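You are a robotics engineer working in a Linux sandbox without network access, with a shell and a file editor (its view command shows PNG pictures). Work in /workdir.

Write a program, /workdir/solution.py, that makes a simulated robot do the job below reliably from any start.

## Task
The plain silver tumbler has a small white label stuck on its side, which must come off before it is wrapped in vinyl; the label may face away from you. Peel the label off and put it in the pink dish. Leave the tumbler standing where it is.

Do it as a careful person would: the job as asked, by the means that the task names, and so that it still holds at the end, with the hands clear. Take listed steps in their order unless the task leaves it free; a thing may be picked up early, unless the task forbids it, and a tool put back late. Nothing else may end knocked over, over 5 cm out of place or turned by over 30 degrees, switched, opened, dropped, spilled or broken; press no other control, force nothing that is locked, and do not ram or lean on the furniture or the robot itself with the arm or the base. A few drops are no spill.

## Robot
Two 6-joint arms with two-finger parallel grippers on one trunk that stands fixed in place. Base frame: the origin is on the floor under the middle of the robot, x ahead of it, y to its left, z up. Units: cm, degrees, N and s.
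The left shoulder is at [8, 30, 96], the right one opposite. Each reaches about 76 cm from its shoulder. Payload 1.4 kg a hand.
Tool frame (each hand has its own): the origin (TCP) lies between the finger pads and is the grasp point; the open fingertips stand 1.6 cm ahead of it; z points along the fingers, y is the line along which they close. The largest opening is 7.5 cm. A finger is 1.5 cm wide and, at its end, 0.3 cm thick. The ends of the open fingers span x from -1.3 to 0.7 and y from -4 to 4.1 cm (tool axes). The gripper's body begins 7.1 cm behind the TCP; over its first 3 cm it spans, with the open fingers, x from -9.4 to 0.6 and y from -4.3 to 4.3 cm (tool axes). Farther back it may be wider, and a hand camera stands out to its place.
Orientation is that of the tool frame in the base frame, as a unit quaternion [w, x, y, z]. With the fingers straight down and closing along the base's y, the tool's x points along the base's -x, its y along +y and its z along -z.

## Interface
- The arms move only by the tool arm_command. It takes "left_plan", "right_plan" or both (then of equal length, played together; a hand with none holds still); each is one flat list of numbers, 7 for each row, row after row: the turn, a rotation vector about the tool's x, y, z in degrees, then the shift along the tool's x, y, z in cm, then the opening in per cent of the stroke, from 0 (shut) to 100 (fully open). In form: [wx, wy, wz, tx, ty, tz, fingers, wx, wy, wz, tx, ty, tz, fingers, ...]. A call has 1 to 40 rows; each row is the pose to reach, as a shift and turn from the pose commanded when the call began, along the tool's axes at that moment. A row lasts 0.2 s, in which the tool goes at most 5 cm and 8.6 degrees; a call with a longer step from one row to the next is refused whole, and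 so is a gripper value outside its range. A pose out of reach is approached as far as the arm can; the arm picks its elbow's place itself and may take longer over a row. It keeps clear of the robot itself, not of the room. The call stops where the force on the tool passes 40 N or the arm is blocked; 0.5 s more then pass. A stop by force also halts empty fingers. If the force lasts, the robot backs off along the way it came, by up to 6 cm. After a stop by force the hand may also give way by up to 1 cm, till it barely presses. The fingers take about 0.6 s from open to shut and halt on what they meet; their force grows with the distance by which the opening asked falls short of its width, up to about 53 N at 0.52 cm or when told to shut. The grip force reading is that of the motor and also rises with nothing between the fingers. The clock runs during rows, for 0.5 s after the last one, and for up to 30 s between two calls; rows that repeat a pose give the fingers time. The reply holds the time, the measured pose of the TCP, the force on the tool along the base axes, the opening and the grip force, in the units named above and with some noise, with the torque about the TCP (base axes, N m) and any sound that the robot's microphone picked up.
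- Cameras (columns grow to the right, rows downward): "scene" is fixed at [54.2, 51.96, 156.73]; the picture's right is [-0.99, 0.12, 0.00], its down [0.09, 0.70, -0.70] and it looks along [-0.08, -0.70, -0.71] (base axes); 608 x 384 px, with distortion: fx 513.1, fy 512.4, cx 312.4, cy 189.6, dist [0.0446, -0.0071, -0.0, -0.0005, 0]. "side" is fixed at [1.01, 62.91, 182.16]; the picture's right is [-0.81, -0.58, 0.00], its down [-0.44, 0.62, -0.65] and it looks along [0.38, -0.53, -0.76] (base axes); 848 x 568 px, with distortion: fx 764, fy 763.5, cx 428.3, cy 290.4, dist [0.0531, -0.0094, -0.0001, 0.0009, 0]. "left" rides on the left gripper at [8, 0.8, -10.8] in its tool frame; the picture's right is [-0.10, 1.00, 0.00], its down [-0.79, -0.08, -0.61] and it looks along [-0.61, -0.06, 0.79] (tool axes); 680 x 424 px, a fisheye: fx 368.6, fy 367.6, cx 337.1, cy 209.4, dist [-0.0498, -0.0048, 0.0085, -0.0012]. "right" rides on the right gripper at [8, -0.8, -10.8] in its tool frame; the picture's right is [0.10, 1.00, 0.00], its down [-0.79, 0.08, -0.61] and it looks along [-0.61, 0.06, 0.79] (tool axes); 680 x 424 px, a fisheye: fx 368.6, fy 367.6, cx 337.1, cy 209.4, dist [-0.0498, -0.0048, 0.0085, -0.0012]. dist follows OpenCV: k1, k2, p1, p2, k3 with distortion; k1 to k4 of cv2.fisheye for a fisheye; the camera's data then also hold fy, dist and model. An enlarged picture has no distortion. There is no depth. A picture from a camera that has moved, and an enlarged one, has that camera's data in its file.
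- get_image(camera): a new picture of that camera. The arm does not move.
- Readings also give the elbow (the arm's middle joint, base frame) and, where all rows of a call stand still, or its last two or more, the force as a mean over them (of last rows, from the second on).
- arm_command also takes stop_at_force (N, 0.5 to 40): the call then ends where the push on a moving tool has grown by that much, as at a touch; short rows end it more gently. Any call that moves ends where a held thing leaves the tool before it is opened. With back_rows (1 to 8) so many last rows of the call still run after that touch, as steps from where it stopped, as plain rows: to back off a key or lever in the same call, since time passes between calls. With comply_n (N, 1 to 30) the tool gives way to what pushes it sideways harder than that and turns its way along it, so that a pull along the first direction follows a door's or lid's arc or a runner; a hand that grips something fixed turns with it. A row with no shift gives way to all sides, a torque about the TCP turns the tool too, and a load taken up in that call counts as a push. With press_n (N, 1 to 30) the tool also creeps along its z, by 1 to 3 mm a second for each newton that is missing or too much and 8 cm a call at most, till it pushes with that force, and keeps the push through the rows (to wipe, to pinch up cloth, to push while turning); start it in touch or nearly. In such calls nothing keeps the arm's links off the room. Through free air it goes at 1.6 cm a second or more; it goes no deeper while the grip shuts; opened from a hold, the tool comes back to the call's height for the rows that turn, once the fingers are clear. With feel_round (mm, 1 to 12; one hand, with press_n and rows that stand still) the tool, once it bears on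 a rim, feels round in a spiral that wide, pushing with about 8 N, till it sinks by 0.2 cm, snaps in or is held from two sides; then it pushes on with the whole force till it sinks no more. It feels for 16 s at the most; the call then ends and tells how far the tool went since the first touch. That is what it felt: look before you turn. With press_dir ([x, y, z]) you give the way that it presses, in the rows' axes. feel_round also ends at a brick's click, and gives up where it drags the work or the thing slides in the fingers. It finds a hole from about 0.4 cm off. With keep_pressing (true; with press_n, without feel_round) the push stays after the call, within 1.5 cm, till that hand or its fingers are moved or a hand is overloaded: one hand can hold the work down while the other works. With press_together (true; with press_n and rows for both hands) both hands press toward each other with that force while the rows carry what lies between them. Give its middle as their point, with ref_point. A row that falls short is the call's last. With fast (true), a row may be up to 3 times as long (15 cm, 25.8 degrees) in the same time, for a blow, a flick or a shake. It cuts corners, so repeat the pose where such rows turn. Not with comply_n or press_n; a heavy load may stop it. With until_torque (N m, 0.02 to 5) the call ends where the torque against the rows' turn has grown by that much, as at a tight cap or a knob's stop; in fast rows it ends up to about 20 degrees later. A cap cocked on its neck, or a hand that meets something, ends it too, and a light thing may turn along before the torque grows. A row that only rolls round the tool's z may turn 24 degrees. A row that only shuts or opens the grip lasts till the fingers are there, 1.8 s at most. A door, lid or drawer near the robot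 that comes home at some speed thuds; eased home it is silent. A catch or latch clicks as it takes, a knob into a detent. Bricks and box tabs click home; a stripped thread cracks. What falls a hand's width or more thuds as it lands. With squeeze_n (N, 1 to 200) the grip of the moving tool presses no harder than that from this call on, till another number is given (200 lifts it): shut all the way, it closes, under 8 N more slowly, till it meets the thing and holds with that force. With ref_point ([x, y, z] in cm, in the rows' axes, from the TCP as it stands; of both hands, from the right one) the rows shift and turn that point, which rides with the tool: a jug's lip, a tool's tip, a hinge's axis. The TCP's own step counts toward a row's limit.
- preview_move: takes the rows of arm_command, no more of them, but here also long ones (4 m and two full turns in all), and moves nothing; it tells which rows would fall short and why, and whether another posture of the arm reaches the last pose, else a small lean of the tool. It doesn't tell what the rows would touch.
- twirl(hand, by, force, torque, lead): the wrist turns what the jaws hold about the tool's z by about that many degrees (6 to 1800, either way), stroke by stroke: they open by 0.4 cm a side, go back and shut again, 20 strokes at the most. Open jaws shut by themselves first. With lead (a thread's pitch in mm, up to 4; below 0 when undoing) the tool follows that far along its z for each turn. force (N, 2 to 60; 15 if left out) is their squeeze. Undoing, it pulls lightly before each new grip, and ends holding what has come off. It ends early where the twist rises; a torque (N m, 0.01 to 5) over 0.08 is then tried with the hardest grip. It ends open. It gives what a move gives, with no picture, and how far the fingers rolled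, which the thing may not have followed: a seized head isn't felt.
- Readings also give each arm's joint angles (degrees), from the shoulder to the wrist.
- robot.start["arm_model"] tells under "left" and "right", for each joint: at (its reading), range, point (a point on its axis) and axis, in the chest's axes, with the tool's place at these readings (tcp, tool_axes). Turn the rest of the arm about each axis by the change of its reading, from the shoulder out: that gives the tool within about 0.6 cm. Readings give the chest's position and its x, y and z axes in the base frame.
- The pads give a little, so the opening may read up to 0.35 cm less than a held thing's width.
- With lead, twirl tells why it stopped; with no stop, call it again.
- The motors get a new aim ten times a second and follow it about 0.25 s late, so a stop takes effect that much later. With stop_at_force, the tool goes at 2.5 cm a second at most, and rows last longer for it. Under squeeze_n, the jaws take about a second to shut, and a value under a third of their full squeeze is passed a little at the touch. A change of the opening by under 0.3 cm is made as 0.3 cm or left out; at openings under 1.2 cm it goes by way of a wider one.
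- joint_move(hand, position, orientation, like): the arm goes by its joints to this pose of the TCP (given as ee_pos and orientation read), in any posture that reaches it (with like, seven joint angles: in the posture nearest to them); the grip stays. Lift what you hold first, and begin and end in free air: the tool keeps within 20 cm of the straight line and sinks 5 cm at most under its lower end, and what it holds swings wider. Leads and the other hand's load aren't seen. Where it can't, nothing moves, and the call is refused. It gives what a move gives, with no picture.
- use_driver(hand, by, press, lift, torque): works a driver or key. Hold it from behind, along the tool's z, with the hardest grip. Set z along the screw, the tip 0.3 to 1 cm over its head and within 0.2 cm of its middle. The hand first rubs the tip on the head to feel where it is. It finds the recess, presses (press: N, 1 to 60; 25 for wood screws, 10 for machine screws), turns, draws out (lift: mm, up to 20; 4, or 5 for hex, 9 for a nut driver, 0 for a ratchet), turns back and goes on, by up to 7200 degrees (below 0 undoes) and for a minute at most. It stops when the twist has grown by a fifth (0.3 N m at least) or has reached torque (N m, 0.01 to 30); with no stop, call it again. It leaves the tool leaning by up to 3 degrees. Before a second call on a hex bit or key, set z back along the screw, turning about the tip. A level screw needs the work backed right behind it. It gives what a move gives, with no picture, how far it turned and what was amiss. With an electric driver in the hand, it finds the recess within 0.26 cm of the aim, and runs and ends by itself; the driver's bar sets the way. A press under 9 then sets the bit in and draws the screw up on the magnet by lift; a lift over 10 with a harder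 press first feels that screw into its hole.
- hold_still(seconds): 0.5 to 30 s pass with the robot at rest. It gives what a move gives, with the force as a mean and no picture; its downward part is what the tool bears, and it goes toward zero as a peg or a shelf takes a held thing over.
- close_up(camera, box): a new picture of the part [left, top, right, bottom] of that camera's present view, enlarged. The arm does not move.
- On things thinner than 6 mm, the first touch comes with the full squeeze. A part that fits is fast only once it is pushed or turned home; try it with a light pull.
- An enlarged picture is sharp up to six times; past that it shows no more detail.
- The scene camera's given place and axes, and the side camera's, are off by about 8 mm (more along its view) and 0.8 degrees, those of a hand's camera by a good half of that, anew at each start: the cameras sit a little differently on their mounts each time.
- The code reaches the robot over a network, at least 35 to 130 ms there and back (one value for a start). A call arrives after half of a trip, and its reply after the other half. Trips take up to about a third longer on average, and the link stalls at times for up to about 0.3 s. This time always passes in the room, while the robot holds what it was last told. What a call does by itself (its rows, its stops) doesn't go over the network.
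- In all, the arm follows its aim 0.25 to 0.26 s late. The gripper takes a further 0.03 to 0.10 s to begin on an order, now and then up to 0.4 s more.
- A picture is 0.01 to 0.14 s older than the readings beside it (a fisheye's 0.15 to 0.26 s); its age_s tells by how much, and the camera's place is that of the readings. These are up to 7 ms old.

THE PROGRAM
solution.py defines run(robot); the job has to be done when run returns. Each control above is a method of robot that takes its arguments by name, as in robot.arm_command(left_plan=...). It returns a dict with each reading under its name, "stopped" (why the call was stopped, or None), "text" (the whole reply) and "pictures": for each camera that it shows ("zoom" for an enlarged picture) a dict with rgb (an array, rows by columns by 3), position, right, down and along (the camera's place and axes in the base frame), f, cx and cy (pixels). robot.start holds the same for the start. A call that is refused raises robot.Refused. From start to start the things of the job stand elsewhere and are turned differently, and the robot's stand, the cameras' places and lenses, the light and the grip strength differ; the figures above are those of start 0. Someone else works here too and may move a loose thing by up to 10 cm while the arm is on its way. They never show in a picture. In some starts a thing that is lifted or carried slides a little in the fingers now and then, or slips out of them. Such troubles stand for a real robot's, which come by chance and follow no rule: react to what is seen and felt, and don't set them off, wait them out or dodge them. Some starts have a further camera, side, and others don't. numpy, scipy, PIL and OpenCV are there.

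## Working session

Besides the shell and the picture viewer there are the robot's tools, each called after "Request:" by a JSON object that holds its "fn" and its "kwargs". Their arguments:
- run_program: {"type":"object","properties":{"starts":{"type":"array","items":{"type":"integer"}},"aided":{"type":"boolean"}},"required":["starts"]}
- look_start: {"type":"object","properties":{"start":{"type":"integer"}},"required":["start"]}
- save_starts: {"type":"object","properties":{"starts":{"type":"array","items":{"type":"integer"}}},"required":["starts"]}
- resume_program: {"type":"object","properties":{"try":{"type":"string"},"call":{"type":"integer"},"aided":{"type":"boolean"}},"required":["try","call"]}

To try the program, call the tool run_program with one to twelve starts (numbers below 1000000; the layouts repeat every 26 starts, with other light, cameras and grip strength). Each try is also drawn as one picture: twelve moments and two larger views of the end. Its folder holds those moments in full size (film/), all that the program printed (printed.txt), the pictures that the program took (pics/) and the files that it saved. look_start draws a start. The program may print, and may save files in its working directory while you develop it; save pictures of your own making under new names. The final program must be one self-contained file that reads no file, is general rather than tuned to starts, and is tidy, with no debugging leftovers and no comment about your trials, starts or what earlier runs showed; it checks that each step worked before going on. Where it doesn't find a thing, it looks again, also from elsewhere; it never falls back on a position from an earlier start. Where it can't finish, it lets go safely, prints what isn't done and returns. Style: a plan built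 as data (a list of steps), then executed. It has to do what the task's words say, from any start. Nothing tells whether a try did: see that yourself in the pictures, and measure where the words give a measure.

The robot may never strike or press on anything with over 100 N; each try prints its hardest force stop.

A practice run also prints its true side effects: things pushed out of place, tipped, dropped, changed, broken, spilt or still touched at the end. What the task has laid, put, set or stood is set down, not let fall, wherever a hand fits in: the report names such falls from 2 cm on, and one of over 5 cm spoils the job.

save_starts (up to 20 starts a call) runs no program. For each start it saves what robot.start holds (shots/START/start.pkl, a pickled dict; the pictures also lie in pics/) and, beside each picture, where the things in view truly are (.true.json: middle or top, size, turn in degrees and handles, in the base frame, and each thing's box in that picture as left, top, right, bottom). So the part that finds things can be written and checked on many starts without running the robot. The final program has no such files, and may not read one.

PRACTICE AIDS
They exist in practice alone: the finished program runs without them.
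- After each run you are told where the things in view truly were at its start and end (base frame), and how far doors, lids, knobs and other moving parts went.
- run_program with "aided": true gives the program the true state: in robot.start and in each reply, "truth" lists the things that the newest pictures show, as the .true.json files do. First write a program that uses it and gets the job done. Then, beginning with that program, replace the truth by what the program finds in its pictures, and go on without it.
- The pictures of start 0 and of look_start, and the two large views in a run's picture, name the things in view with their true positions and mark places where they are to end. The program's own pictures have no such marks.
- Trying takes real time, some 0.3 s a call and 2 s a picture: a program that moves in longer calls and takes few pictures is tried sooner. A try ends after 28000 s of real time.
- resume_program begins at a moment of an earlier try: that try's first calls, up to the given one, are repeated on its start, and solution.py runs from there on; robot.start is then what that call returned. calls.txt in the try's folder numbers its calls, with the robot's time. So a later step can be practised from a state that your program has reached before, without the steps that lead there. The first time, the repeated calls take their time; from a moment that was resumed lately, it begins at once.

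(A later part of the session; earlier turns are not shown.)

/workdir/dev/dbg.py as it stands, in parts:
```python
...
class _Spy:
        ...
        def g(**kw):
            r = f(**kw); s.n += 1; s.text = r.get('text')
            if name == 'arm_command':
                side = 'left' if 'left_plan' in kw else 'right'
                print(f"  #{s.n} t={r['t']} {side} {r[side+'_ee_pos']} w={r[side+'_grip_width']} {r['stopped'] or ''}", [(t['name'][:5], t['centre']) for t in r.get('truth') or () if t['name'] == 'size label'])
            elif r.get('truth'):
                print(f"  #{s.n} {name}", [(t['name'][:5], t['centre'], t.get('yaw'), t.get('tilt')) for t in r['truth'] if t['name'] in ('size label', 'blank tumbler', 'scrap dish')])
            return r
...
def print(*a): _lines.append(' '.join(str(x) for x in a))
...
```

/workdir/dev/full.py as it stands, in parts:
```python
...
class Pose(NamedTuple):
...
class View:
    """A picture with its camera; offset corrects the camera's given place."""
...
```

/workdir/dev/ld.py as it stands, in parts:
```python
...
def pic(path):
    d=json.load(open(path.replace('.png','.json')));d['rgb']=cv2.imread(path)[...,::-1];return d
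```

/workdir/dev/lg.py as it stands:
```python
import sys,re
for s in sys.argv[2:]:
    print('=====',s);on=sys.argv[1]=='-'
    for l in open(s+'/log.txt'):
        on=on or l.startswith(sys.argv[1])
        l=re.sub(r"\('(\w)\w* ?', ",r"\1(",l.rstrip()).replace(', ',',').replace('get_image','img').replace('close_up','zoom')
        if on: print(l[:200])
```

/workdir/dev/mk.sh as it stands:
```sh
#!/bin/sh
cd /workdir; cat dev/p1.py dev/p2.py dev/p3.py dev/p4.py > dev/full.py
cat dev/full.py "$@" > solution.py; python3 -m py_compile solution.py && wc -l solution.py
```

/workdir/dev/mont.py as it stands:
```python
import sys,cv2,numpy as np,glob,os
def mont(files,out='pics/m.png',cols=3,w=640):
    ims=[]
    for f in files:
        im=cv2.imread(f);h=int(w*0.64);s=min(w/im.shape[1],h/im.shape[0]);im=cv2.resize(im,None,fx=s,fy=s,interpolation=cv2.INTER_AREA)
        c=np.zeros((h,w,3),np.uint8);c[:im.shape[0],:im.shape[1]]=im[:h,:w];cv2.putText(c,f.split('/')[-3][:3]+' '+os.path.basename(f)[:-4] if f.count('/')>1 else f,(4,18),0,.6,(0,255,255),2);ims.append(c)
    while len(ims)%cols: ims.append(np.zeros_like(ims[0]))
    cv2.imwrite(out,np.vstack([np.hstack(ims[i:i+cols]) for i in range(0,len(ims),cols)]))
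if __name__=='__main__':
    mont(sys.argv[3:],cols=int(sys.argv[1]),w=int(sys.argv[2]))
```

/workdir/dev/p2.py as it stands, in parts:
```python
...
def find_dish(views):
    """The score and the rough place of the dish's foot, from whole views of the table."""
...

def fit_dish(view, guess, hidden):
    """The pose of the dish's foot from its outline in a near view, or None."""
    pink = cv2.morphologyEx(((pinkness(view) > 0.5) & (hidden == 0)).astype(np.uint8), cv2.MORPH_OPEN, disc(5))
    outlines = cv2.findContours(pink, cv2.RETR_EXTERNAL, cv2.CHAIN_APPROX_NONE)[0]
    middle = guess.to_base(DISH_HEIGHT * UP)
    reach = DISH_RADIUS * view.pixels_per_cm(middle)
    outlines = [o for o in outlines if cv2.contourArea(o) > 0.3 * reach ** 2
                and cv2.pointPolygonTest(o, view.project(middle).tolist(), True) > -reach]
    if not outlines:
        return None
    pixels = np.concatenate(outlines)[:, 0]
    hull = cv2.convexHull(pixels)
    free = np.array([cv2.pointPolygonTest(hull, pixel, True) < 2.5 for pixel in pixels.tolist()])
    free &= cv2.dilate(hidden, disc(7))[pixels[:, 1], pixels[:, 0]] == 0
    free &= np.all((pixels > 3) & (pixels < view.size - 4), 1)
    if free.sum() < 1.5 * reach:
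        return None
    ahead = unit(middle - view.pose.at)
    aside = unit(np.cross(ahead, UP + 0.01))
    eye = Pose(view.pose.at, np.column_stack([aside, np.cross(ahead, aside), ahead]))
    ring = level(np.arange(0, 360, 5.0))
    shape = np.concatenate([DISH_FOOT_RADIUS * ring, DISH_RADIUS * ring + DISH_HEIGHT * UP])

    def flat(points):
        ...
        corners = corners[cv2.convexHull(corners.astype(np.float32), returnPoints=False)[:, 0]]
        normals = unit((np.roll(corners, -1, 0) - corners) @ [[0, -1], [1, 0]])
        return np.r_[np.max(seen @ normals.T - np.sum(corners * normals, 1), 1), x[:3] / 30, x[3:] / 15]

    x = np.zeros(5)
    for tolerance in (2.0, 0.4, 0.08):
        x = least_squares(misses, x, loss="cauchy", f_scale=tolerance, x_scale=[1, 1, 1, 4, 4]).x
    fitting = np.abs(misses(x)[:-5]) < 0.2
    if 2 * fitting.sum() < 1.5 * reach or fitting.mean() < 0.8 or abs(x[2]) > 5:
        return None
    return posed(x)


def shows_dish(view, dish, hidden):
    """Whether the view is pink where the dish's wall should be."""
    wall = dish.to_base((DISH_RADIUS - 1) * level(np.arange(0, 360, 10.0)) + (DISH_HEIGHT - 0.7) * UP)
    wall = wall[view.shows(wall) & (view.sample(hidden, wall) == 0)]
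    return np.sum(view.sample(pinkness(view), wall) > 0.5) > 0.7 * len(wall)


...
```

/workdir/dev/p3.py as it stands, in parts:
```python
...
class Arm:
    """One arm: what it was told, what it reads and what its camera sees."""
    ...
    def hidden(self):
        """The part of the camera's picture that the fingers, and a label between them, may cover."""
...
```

Request:
{"fn": "run_program", "kwargs": {"starts": [23,13,3,19,4,9], "aided": true}}

```text
start 23: the program ran to its end; ended at 73 s after 44 calls; force stops 0; side effects: none; picture: runs/034_start23/film.png
truly, at the start (base frame, cm): size label middle [73.3, 5.0, 95.0], turned -90.0 degrees; scrap dish middle [71.3, -24.0, 81.5], turned 16.0 degrees; vinyl wad middle [70.2, -24.2, 81.0], turned 16.0 degrees; vinyl wad middle [72.7, -23.6, 81.1], turned 16.0 degrees; blank tumbler middle [77.0, 5.0, 90.2], turned -180.0 degrees
truly, at the end (base frame, cm): size label middle [69.9, -22.6, 80.9], turned -2.0 degrees; scrap dish middle [71.3, -24.0, 81.5], turned 16.0 degrees; vinyl wad middle [70.2, -24.2, 81.0], turned 16.0 degrees; vinyl wad middle [72.7, -23.6, 81.1], turned 16.0 degrees; blank tumbler middle [77.1, 5.0, 90.2], turned -179.0 degrees
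truly, parts that move: weeding pen button slides from 0 (shut) to 5 (open) mm: -0 at the start, -0 to -0 on the way, -0 at the end

start 13: the program ran to its end; ended at 131 s after 82 calls; force stops 0; side effects: size label was let fall 2 cm into its place; picture: runs/034_start13/film.png
truly, at the start (base frame, cm): size label middle [73.3, 5.0, 95.0], turned -90.0 degrees; scrap dish middle [69.3, -18.9, 81.5], turned -75.0 degrees; vinyl wad middle [69.7, -20.3, 81.1], turned -75.0 degrees; vinyl wad middle [69.1, -17.8, 81.0], turned -75.0 degrees
truly, at the end (base frame, cm): size label middle [67.6, -19.0, 80.4], turned -163.0 degrees; scrap dish middle [69.3, -18.9, 81.5], turned -75.0 degrees; vinyl wad middle [69.7, -20.3, 81.1], turned -75.0 degrees; vinyl wad middle [69.1, -17.8, 81.0], turned -75.0 degrees
truly, parts that move: weeding pen button slides from 0 (shut) to 5 (open) mm: -0 at the start, -0 to -0 on the way, -0 at the end
  trouble: no label in sight

start 3: the program ran to its end; ended at 94 s after 52 calls; force stops 0; side effects: none; picture: runs/034_start3/film.png
truly, at the start (base frame, cm): size label middle [68.3, 0.0, 95.0], turned -90.0 degrees; scrap dish middle [60.1, -23.7, 81.5], turned -160.0 degrees; vinyl wad middle [58.7, -24.2, 81.1], turned -160.0 degrees; vinyl wad middle [61.2, -23.4, 81.0], turned -160.0 degrees; resin ball middle [80.2, 37.9, 82.3], turned -90.0 degrees; blank tumbler middle [72.0, 0.0, 90.2], turned -180.0 degrees
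truly, at the end (base frame, cm): size label middle [59.9, -21.9, 80.4], turned 129.0 degrees; scrap dish middle [60.1, -23.7, 81.5], turned -160.0 degrees; vinyl wad middle [58.7, -24.2, 81.1], turned -160.0 degrees; vinyl wad middle [61.2, -23.4, 81.0], turned -160.0 degrees
truly, parts that move: weeding pen button slides from 0 (shut) to 5 (open) mm: -0 at the start, -0 to -0 on the way, -0 at the end
  trouble: no clear way for the arm

start 19: the program ran to its end; ended at 86 s after 50 calls; force stops 0; side effects: none; picture: runs/034_start19/film.png
truly, at the start (base frame, cm): size label middle [68.3, 10.0, 95.0], turned -90.0 degrees; scrap dish middle [54.2, 0.8, 81.5], turned 86.0 degrees; vinyl wad middle [54.3, 2.3, 81.1], turned 86.0 degrees; vinyl wad middle [54.1, -0.3, 81.0], turned 86.0 degrees; blank tumbler middle [72.0, 10.0, 90.2], turned -180.0 degrees; vinyl squeegee middle [79.0, -40.1, 80.5], turned -82.0 degrees; resin ball middle [80.2, 47.9, 82.3], turned -90.0 degrees
truly, at the end (base frame, cm): size label middle [52.6, 2.1, 80.4], turned -179.0 degrees; scrap dish middle [54.2, 0.8, 81.5], turned 86.0 degrees; vinyl wad middle [54.2, 2.3, 81.1], turned 86.0 degrees; vinyl wad middle [54.0, -0.3, 81.0], turned 86.0 degrees; blank tumbler middle [72.0, 10.0, 90.2], turned 180.0 degrees
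  trouble: no clear way for the arm

start 4: the program ran to its end; ended at 107 s after 60 calls; force stops 0; side effects: size label was let fall 3 cm into its place; picture: runs/034_start4/film.png
truly, at the start (base frame, cm): size label middle [68.3, 10.0, 95.0], turned -90.0 degrees; scrap dish middle [77.2, -10.0, 81.5], turned -131.0 degrees; blank tumbler middle [72.0, 10.0, 90.2], turned -180.0 degrees; vinyl squeegee middle [79.0, -40.1, 80.5], turned -82.0 degrees; vinyl wad middle [76.3, -11.1, 81.1], turned -131.0 degrees; vinyl wad middle [78.0, -9.2, 81.0], turned -131.0 degrees; resin ball middle [80.2, 47.9, 82.3], turned -90.0 degrees
truly, at the end (base frame, cm): size label middle [74.9, -9.8, 80.4], turned 158.0 degrees; scrap dish middle [77.1, -10.0, 81.5], turned -130.0 degrees; blank tumbler middle [72.1, 10.1, 90.2], turned 179.0 degrees; vinyl wad middle [76.2, -11.2, 81.1], turned -130.0 degrees
truly, parts that move: weeding pen button slides from 0 (shut) to 5 (open) mm: -0 at the start, -0 to -0 on the way, -0 at the end
  trouble: the hand does not see the dish
  trouble: no clear way for the arm

start 9: the program ran to its end; ended at 75 s after 44 calls; force stops 0; side effects: none; picture: runs/034_start9/film.png
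truly, at the start (base frame, cm): size label middle [68.3, 5.0, 95.0], turned -90.0 degrees; scrap dish middle [73.5, -15.3, 81.5], turned 21.0 degrees; vinyl wad middle [72.5, -15.6, 81.0], turned 21.0 degrees; vinyl wad middle [74.9, -14.7, 81.1], turned 21.0 degrees; blank tumbler middle [72.0, 5.0, 90.2], turned -180.0 degrees; vinyl squeegee middle [79.0, -45.1, 80.5], turned -82.0 degrees; resin ball middle [80.2, 42.9, 82.3], turned -90.0 degrees
truly, at the end (base frame, cm): size label middle [71.0, -16.3, 80.7], turned 22.0 degrees; scrap dish middle [73.5, -15.3, 81.5], turned 21.0 degrees; vinyl wad middle [72.5, -15.6, 81.0], turned 21.0 degrees; blank tumbler middle [72.0, 5.0, 90.2], turned 180.0 degrees; vinyl wad middle [74.9, -14.7, 81.1], turned 21.0 degrees; resin ball middle [80.2, 42.9, 82.3], turned -90.0 degrees
truly, parts that move: weeding pen button slides from 0 (shut) to 5 (open) mm: -0 at the start, -0 to -0 on the way, -0 at the end
```

```bash
cd /workdir && for s in 23 13 3 19 4 9; do echo == $s; grep -E "white|camera error|lean|dish \[|trouble|^[a-z]" runs/034_start$s/log.txt | grep -vE "^(pinch|peel|set it|take|see that the)" | cut -c1-150; done
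```

```text
== 23
find the tumbler and the dish
look into the dish
     camera error None
     camera error [-0.54  0.11 -0.03]
     dish [ 71.9  -24.04  79.86] tilt [ 1.04 -1.11] tip [-1.71  2.25 20.41] pitch 47 low 0.00 plan spare 1.8
     white 0.87
find the label
     camera error [-0.53  0.04 -0.04]
set the fingertips beside the label
     lean (-5, -1.8) right spare 0.80
     lean (-5, -1.8) right spare 0.88
carry it to the dish
     dish [ 71.63 -23.86  80.06] tilt [-0.56 -0.2 ] tip [-4.44 -0.75 12.31] pitch -4 low 7.41 plan [-1.4  0. ] [  5.  51. -75.] spare 4.3
see that it lies in the dish
     dish [ 71.72 -23.81  79.96] tilt [ 1.   -0.97] tip [ 0.03  0.22 14.81] pitch 47 low 2.98 plan [-1.4  0. ] [  5.  51. -75.] spare 2.2
     white 3.49
== 13
find the tumbler and the dish
look into the dish
     camera error None
     camera error None
     dish [ 70.32 -17.56  81.24] tilt [ 4.76 -2.66] tip [ 0.43 -0.04 19.24] pitch 48 low 0.00 plan spare 1.5
     white 0.77
find the label
     camera error None
     camera error None
     camera error [-0.43  0.37  0.32]
     camera error None
     camera error [-0.62 -0.13  1.25]
  trouble: no label in sight
find the tumbler and the dish
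look into the dish
     camera error None
     dish [ 70.24 -17.53  81.26] tilt [ 4.83 -2.7 ] tip [ 0.68 -0.02 19.22] pitch 48 low 0.00 plan spare 1.5
     white 0.80
find the label
     camera error None
     camera error None
     camera error [-0.45  0.31  0.33]
set the fingertips beside the label
     lean (-5, -1.8) right spare 0.76
     lean (0, 0) right spare 1.34
carry it to the dish
     dish [ 69.01 -19.02  81.78] tilt [ 3.78 -3.04] tip [-2.38  0.89 12.14] pitch -3 low 6.81 plan [-0.7  0. ] [11. 51. 75.] spare 3.2
see that it lies in the dish
     dish [ 69.97 -17.43  80.82] tilt [ 5.04 -3.06] tip [-0.16 -0.32 15.96] pitch 50 low 2.99 plan [-0.7  0. ] [11. 51. 75.] spare 3.3
     white 3.90
== 3
find the tumbler and the dish
look into the dish
     camera error [-0.3   0.67  1.07]
     camera error [-0.43  0.47  1.03]
     dish [ 59.79 -23.16  78.48] tilt [2.16 1.66] tip [-0.96  0.29 21.24] pitch 44 low 0.00 plan spare 10.8
     white 0.86
find the label
     camera error [-0.31  0.66  1.03]
set the fingertips beside the label
     lean (4, 0) right spare 6.69
     lean (4, 0) right spare 5.72
carry it to the dish
     dish [ 61.31 -24.22  78.46] tilt [1.16 1.6 ] tip [-4.41  3.5  12.76] pitch -2 low 6.77 plan [0.  1.4] [-23.  51.  75.] spare 0.8
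see that it lies in the dish
  trouble: no clear way for the arm
see that it lies in the dish
     dish [ 59.88 -23.27  78.41] tilt [2.32 1.8 ] tip [-1.67  0.34 17.81] pitch 44 low 3.60 plan [0.  1.4] [-23.  51.  75.] spare 10.8
     white 4.10
== 19
find the tumbler and the dish
look into the dish
     camera error [-0.53 -0.06  0.35]
     camera error None
     dish [54.45  2.18 79.29] tilt [ 1.62 -0.1 ] tip [ 0.63  1.58 21.31] pitch 44 low 0.00 plan spare 9.3
     white 0.72
find the label
     camera error [-0.54 -0.09  0.43]
set the fingertips beside the label
     lean (4, 0) left spare 11.43
     lean (4, 0) left spare 10.85
carry it to the dish
  trouble: no clear way for the arm
carry it to the dish
     dish [54.58  0.84 78.82] tilt [2.33 1.5 ] tip [-4.56  4.07 13.64] pitch -5 low 7.67 plan [-0.7  1.4] [-15.  51.  75.] spare 0.6
see that it lies in the dish
     dish [54.63  1.64 79.29] tilt [1.18 0.17] tip [-2.23 -3.86 18.98] pitch 45 low 4.21 plan [-0.7  1.4] [-15.  51.  75.] spare 9.5
     white 3.90
== 4
find the tumbler and the dish
look into the dish
     camera error [ 0.29 -0.11  0.22]
     camera error None
     dish [77.11 -8.32 81.43] tilt [ 4.26 -1.91] tip [-2.21 -0.79 19.2 ] pitch 34 low 0.00 plan spare 2.2
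     white 0.85
find the label
     camera error [ 0.31 -0.09  0.18]
set the fingertips beside the label
     lean (-5, -0.9) right spare 1.29
     lean (4, 0) right spare 1.65
carry it to the dish
  trouble: the hand does not see the dish
carry it to the dish
     dish [76.92 -9.5  81.71] tilt [ 3.07 -1.9 ] tip [-4.41  0.17 12.14] pitch -1 low 6.26 plan [-2.8  0. ] [16. 39. 90.] spare 9.3
see that it lies in the dish
  trouble: no clear way for the arm
see that it lies in the dish
     dish [77.3  -8.48 81.39] tilt [ 4.26 -1.75] tip [-2.57 -0.52 19.32] pitch 34 low 4.25 plan [-2.8  0. ] [16. 39. 90.] spare 2.2
     white 3.99
== 9
find the tumbler and the dish
look into the dish
     camera error [ 0.41  0.14 -0.26]
     camera error None
     dish [ 73.96 -14.37  79.98] tilt [ 0.6  -0.14] tip [-1.01 -1.15 20.66] pitch 30 low 0.00 plan spare 4.0
     white 0.83
find the label
     camera error [ 0.41  0.15 -0.3 ]
set the fingertips beside the label
     lean (4, 0) right spare 3.82
     lean (4, 0) right spare 3.53
carry it to the dish
     dish [ 73.87 -14.96  79.94] tilt [-0.31  0.32] tip [-4.25 -1.62 12.73] pitch -3 low 7.27 plan [-1.4 -0.7] [ 28.  51. -75.] spare 6.6
see that it lies in the dish
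     dish [ 73.74 -14.77  80.05] tilt [ 0.68 -0.44] tip [ 0.26 -0.26 18.44] pitch 32 low 3.93 plan [-1.4 -0.7] [ 28.  51. -75.] spare 3.1
     white 4.03
```

```bash
cd /workdir && ls runs/034_start13/pics/*zoom.png | head -12 | tr '\n' ' '; ls runs/034_start4/pics/*right.png | tr '\n' ' '; python3 dev/lg.py 'peel' runs/034_start4 | cut -c1-170 | head -24;  python3 dev/lg.py 'peel' runs/034_start19 | cut -c1-170 | head -14
```

```text
runs/034_start13/pics/004_zoom.png runs/034_start13/pics/007_zoom.png runs/034_start13/pics/009_zoom.png runs/034_start13/pics/012_zoom.png runs/034_start13/pics/013_zoom.png runs/034_start13/pics/014_zoom.png runs/034_start13/pics/016_zoom.png runs/034_start13/pics/017_zoom.png runs/034_start13/pics/018_zoom.png runs/034_start13/pics/021_zoom.png runs/034_start13/pics/022_zoom.png runs/034_start13/pics/023_zoom.png runs/034_start4/pics/000_right.png runs/034_start4/pics/008_right.png runs/034_start4/pics/035_right.png runs/034_start4/pics/038_right.png runs/034_start4/pics/045_right.png runs/034_start4/pics/047_right.png runs/034_start4/pics/063_right.png runs/034_start4/pics/071_right.png ===== runs/034_start4
peel it off
  #26 t=38.3 right [64.15,9.77,94.92] w=1.6  [s([66.3,9.5,92.9])]
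  #27 t=41.6 right [58.13,9.76,94.9] w=1.6  [s([60.3,9.5,93.0])]
carry it to the dish
  #28 t=46.5 right [71.24,-10.68,93.89] w=1.6  [s([73.7,-10.1,92.0])]
  #29 img [s([73.7,-10.1,92.0],-84.0,92),s([77.2,-10.0,81.5],-131.0,0),b([72.1,10.1,90.2],179.0,0)]
  trouble: the hand does not see the dish
carry it to the dish
  #30 t=51.0 right [53.09,-22.53,106.01] w=1.6  [s([55.6,-21.3,104.7])]
  #31 img [s([55.6,-21.3,104.7],-58.0,90),s([77.2,-10.0,81.5],-131.0,0),b([72.1,10.1,90.2],179.0,0)]
  #32 t=55.2 left [39.82,30.31,105.38] w=7.5  [s([55.6,-21.3,104.7])]
  #33 img [s([55.6,-21.3,104.7],-58.0,90),s([77.2,-10.0,81.5],-131.0,0),b([72.1,10.1,90.2],179.0,0)]
  #34 img [s([55.6,-21.3,104.7],-58.0,90),s([77.2,-10.0,81.5],-131.0,0),b([72.1,10.1,90.2],179.0,0)]
  #35 img [s([55.6,-21.3,104.7],-58.0,90),s([77.2,-10.0,81.5],-131.0,0),b([72.1,10.1,90.2],179.0,0)]
  #36 t=60.5 right [70.6,-10.53,93.59] w=1.6  [s([73.2,-9.8,91.8])]
  #37 img [s([73.2,-9.8,91.8],-79.0,90),s([77.2,-10.0,81.5],-131.0,0),b([72.1,10.1,90.2],179.0,0)]
     dish [76.92 -9.5  81.71] tilt [ 3.07 -1.9 ] tip [-4.41  0.17 12.14] pitch -1 low 6.26 plan [-2.8  0. ] [16. 39. 90.] spare 9.3
set it down in the dish
  #38 t=63.4 right [71.49,-10.5,89.29] w=1.6  [s([73.9,-9.6,87.4])]
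  #39 img [s([73.9,-9.6,87.4],-152.0,86),s([77.2,-10.0,81.5],-131.0,0),b([72.1,10.1,90.2],179.0,0)]
  #40 t=65.6 right [72.44,-10.34,87.15] w=1.6  [s([74.7,-9.5,85.1])]
  #41 t=66.9 right [72.42,-10.32,86.75] w=1.6  [s([74.6,-9.5,84.5])]
  #42 t=68.7 right [72.42,-10.32,86.9] w=1.6  [s([74.1,-9.5,84.4])]
===== runs/034_start19
peel it off
  #26 t=38.0 left [64.98,10.21,93.23] w=1.54  [s([66.1,10.5,93.7])]
  #27 t=41.4 left [59.06,9.98,93.7] w=1.54  [s([60.1,10.2,94.2])]
carry it to the dish
  trouble: no clear way for the arm
carry it to the dish
  #28 t=46.7 left [52.85,22.71,106.11] w=1.54  [s([53.2,22.2,106.9])]
  #29 img [s([53.2,22.2,106.9],-53.0,95),s([54.2,0.8,81.5],86.0,0),b([72.0,10.0,90.2],180.0,0)]
  #30 t=51.0 right [39.95,-30.12,105.27] w=7.51  [s([53.2,22.3,106.9])]
  #31 img [s([53.2,22.3,106.9],-53.0,95),s([54.2,0.8,81.5],86.0,0),b([72.0,10.0,90.2],180.0,0)]
  #32 img [s([53.2,22.3,106.9],-54.0,95),s([54.2,0.8,81.5],86.0,0),b([72.0,10.0,90.2],180.0,0)]
  #33 img [s([53.2,22.3,106.9],-54.0,95),s([54.2,0.8,81.5],86.0,0),b([72.0,10.0,90.2],180.0,0)]
  #34 t=55.6 left [48.81,4.69,92.67] w=1.54  [s([49.8,4.7,93.3])]
```

```bash
cd /workdir && python3 dev/mont.py 4 400 runs/034_start13/pics/004_zoom.png runs/034_start13/pics/007_zoom.png runs/034_start13/pics/012_zoom.png runs/034_start23/pics/004_zoom.png runs/034_start19/pics/007_zoom.png runs/034_start4/pics/007_zoom.png runs/034_start9/pics/007_zoom.png runs/034_start3/pics/007_zoom.png  runs/034_start4/pics/035_right.png runs/034_start4/pics/038_right.png runs/034_start4/pics/045_right.png
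```

```text
(no output)
```

View /workdir/pics/m.png

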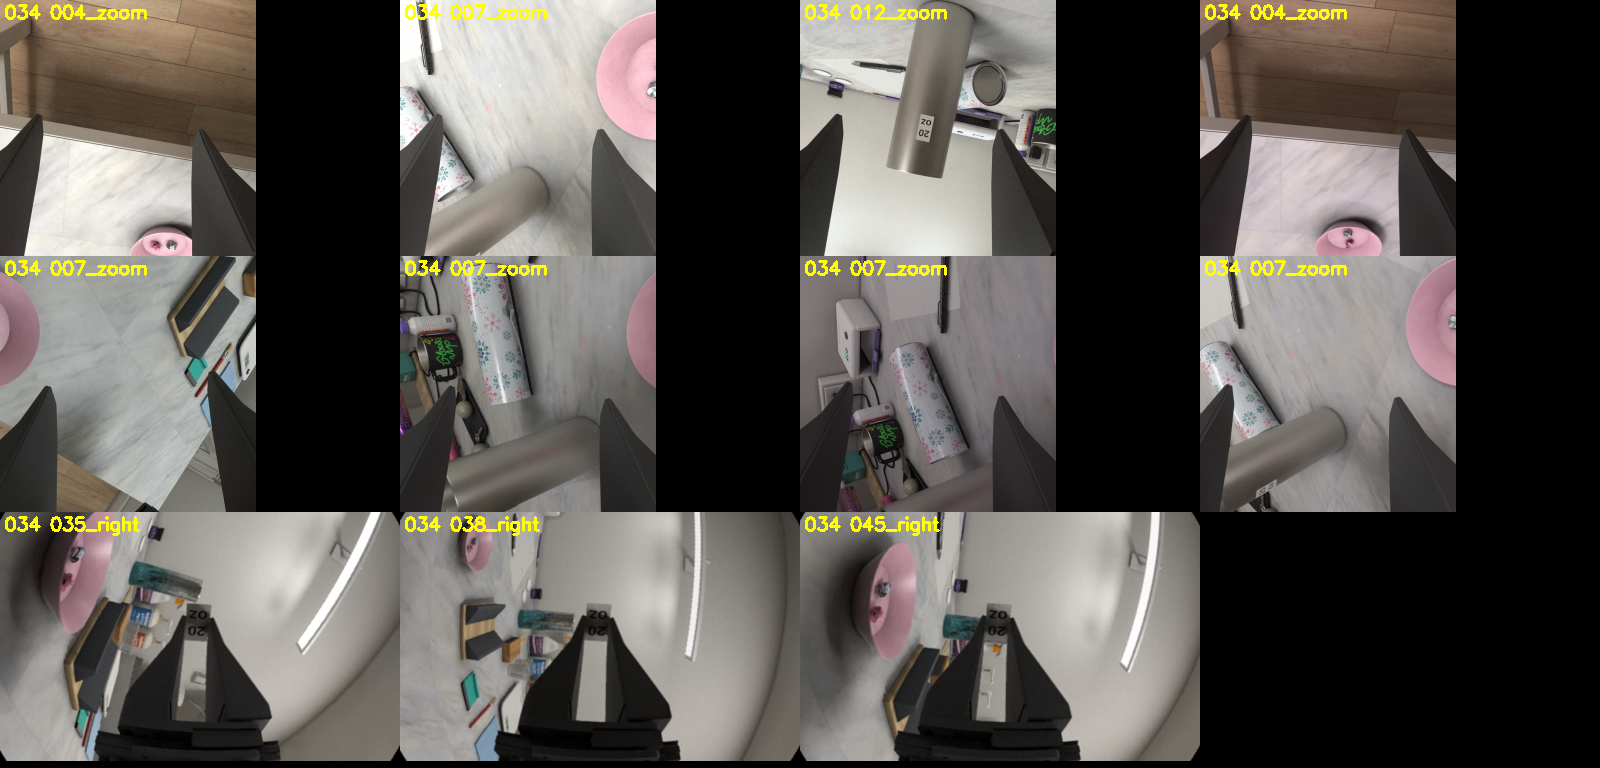

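```bash
cd /workdir && cat dev/ld.py; cat dev/t16.py; cat dev/lay.py | head -30; cat dev/t10.py
```

```text
exec(open('/workdir/dev/full.py').read())
import json,glob,os,pickle,time
np.set_printoptions(precision=2,suppress=True,linewidth=200)
def pic(path):
    d=json.load(open(path.replace('.png','.json')));d['rgb']=cv2.imread(path)[...,::-1];return d
exec(open('/workdir/dev/ld.py').read());exec(open('dev/lay.py').read())
class R: pass
class Stop(Exception): pass
for i in range(26):
    r=R();r.start=pickle.load(open(f'shots/{i}/start.pkl','rb'));L=LAY[i]
    j=Job(r);j.tumbler=np.r_[L[:2],80.];j.dish=Pose(np.r_[L[2:],80.],np.eye(3));j.label=label_on(j.tumbler,0.)
    j.arm=a=max(j.arms,key=j.merit);a.command=a.rest;got=[]
    def mv(*g,speed=0): got.extend(g);raise Stop
    a.move=mv;t0=time.time()
    try: j.look_into_dish()
    except Stop: pass
    p=got[-1];c=p.to_base(a.lens.pose.at)-j.dish.at
    print(i,a.side,len(got),'elev %.0f dist %.0f'%(np.degrees(np.arcsin(unit(c)[2])),np.linalg.norm(c)),'pitch %.0f xz %.1f'%(np.degrees(np.arcsin(-p.axes[2,2])),p.axes[2,1]),'px',a.lens.project(p.to_own(j.dish.at+3*UP)).round(),'spare %.1f room %.1f'%(a.reach.spare(p),j.room(p)),'%.1fs'%(time.time()-t0))
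LAY="0 67 10 51.8 -9;1 72 5 66.6 -22.8;2 72 5 77.4 -12.9;3 72 0 60.1 -23.7;4 72 10 77.2 -10;5 72 0 60.4 -5.5;6 77 10 64.3 2.1;7 72 10 59.9 -6.2;8 72 5 76.2 -17;9 72 5 73.5 -15.3;10 72 5 57.7 -5.9;11 77 0 58.7 -8.5;12 77 5 60.6 -19.1;13 77 5 69.3 -18.9;14 77 5 79.7 -12.1;15 72 10 65.1 -7.5;16 72 5 64.9 -8.4;17 67 5 56.1 -10.8;18 72 5 71.8 -10.5;19 72 10 54.2 .8;20 67 5 69.2 -12.1;21 72 5 64.6 -19.3;22 72 0 62.8 -14;23 77 5 71.3 -24;24 67 10 63 -2.2;25 67 5 50.4 -13"
LAY=[[float(x) for x in l.split()[1:]] for l in LAY.split(';')]
exec(open('/workdir/dev/ld.py').read());exec(open('dev/lay.py').read())
class R: pass
rng=np.random.default_rng(0)
for i in range(26):
    r=R();r.start=pickle.load(open(f'shots/{i}/start.pkl','rb'));L=LAY[i]
    j=Job(r);j.tumbler=np.r_[L[:2],80.];j.dish=Pose(np.r_[L[2:],80.],np.eye(3));j.label=label_on(j.tumbler,0.)
    j.arm=a=j.choose_arm()
    c=grid(*[np.arange(-.8,.9,.2)]*2).reshape(-1,3);c=c[np.linalg.norm(c,axis=1)<1.0];w=level(rng.uniform(0,360))
    j.relief=Relief(np.concatenate([c+1.5*w,c-1.1*w]));lean=j.best_lean();a.command=pinch_pose(j.label,-9,lean)
    t0=time.time();j.plan_release();dt=time.time()-t0;r=j.release
    h=lambda p:j.dish.to_own(j.over_dish(r,p).to_base(TIP))[2]
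    ways=[];a.move=lambda *g,speed=0:ways.append(len(g));a.opening=1.6
    try: j.travel(j.over_dish(r,*HOVER))
    except Failed as e: ways.append(e)
    print(i,a.side,lean,r.spot[:2],'swing %.0f pitch %d roll %d'%(r.yaw-heading(j.dish.at-a.reach.hub),r.pitch,r.roll),'entry %.1f rel %.1f'%(h(ENTRY_PITCH),h(r.pitch)),'spare',np.array([a.reach.spare(j.over_dish(r,*x)) for x in(HOVER,*ENTRY,(r.pitch,))]),ways,'%.1fs'%dt)
```

```bash
cd /workdir && cat > dev/t17.py <<'E'
exec(open('/workdir/dev/ld.py').read())
import sys
class R: pass
r=R();r.start=pickle.load(open('shots/4/start.pkl','rb'));a=Arm(r,'right');a.width=1.6
src=open('dev/p2.py').read()
src=src[src.index('def fit_dish'):src.index('def shows_dish')]
src=src.replace("    if free.sum() < 1.5 * reach:","    print('free',free.sum(),'reach',reach,len(pixels));im=view.rgb.copy();im[pink>0]*=[.5,1,.5];im[pixels[free][:,1],pixels[free][:,0]]=[0,0,255];cv2.imwrite(out,im[...,::-1])\n    if free.sum() < 1.5 * reach:")
src=src.replace("    if 2 * fitting","    print('x',x,fitting.sum(),fitting.mean())\n    if 2 * fitting")
exec(src)
for k,f in enumerate(sys.argv[1:]):
    out=f'pics/t{k}.png';v=View(pic(f));g=find_dish([v]);print(g)
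    print(fit_dish(v,Pose(g[1],np.eye(3)),a.hidden()))
E
python3 dev/t17.py runs/034_start4/pics/035_right.png runs/034_start4/pics/045_right.png; python3 dev/mont.py 2 680 pics/t0.png pics/t1.png
```

```text
(np.float32(0.32901782), array([ 78.5, -11.5,  80. ]))
free 392 reach 93.81288765718965 629
x [-1.77  1.56  2.03  2.79 -2.55] 146 0.7448979591836735
None
(np.float32(0.3808111), array([ 84.5, -10.5,  80. ]))
free 421 reach 70.15690769198905 528
x [-7.69  0.65  1.79  3.06 -1.9 ] 192 0.909952606635071
Pose(at=array([76.81, -9.85, 81.79]), axes=array([[ 1.  , -0.  , -0.03],
       [-0.  ,  1.  , -0.05],
       [ 0.03,  0.05,  1.  ]]))[ WARN:0@0.322] global loadsave.cpp:1063 imwrite_ Unsupported depth image for selected encoder is fallbacked to CV_8U.
```

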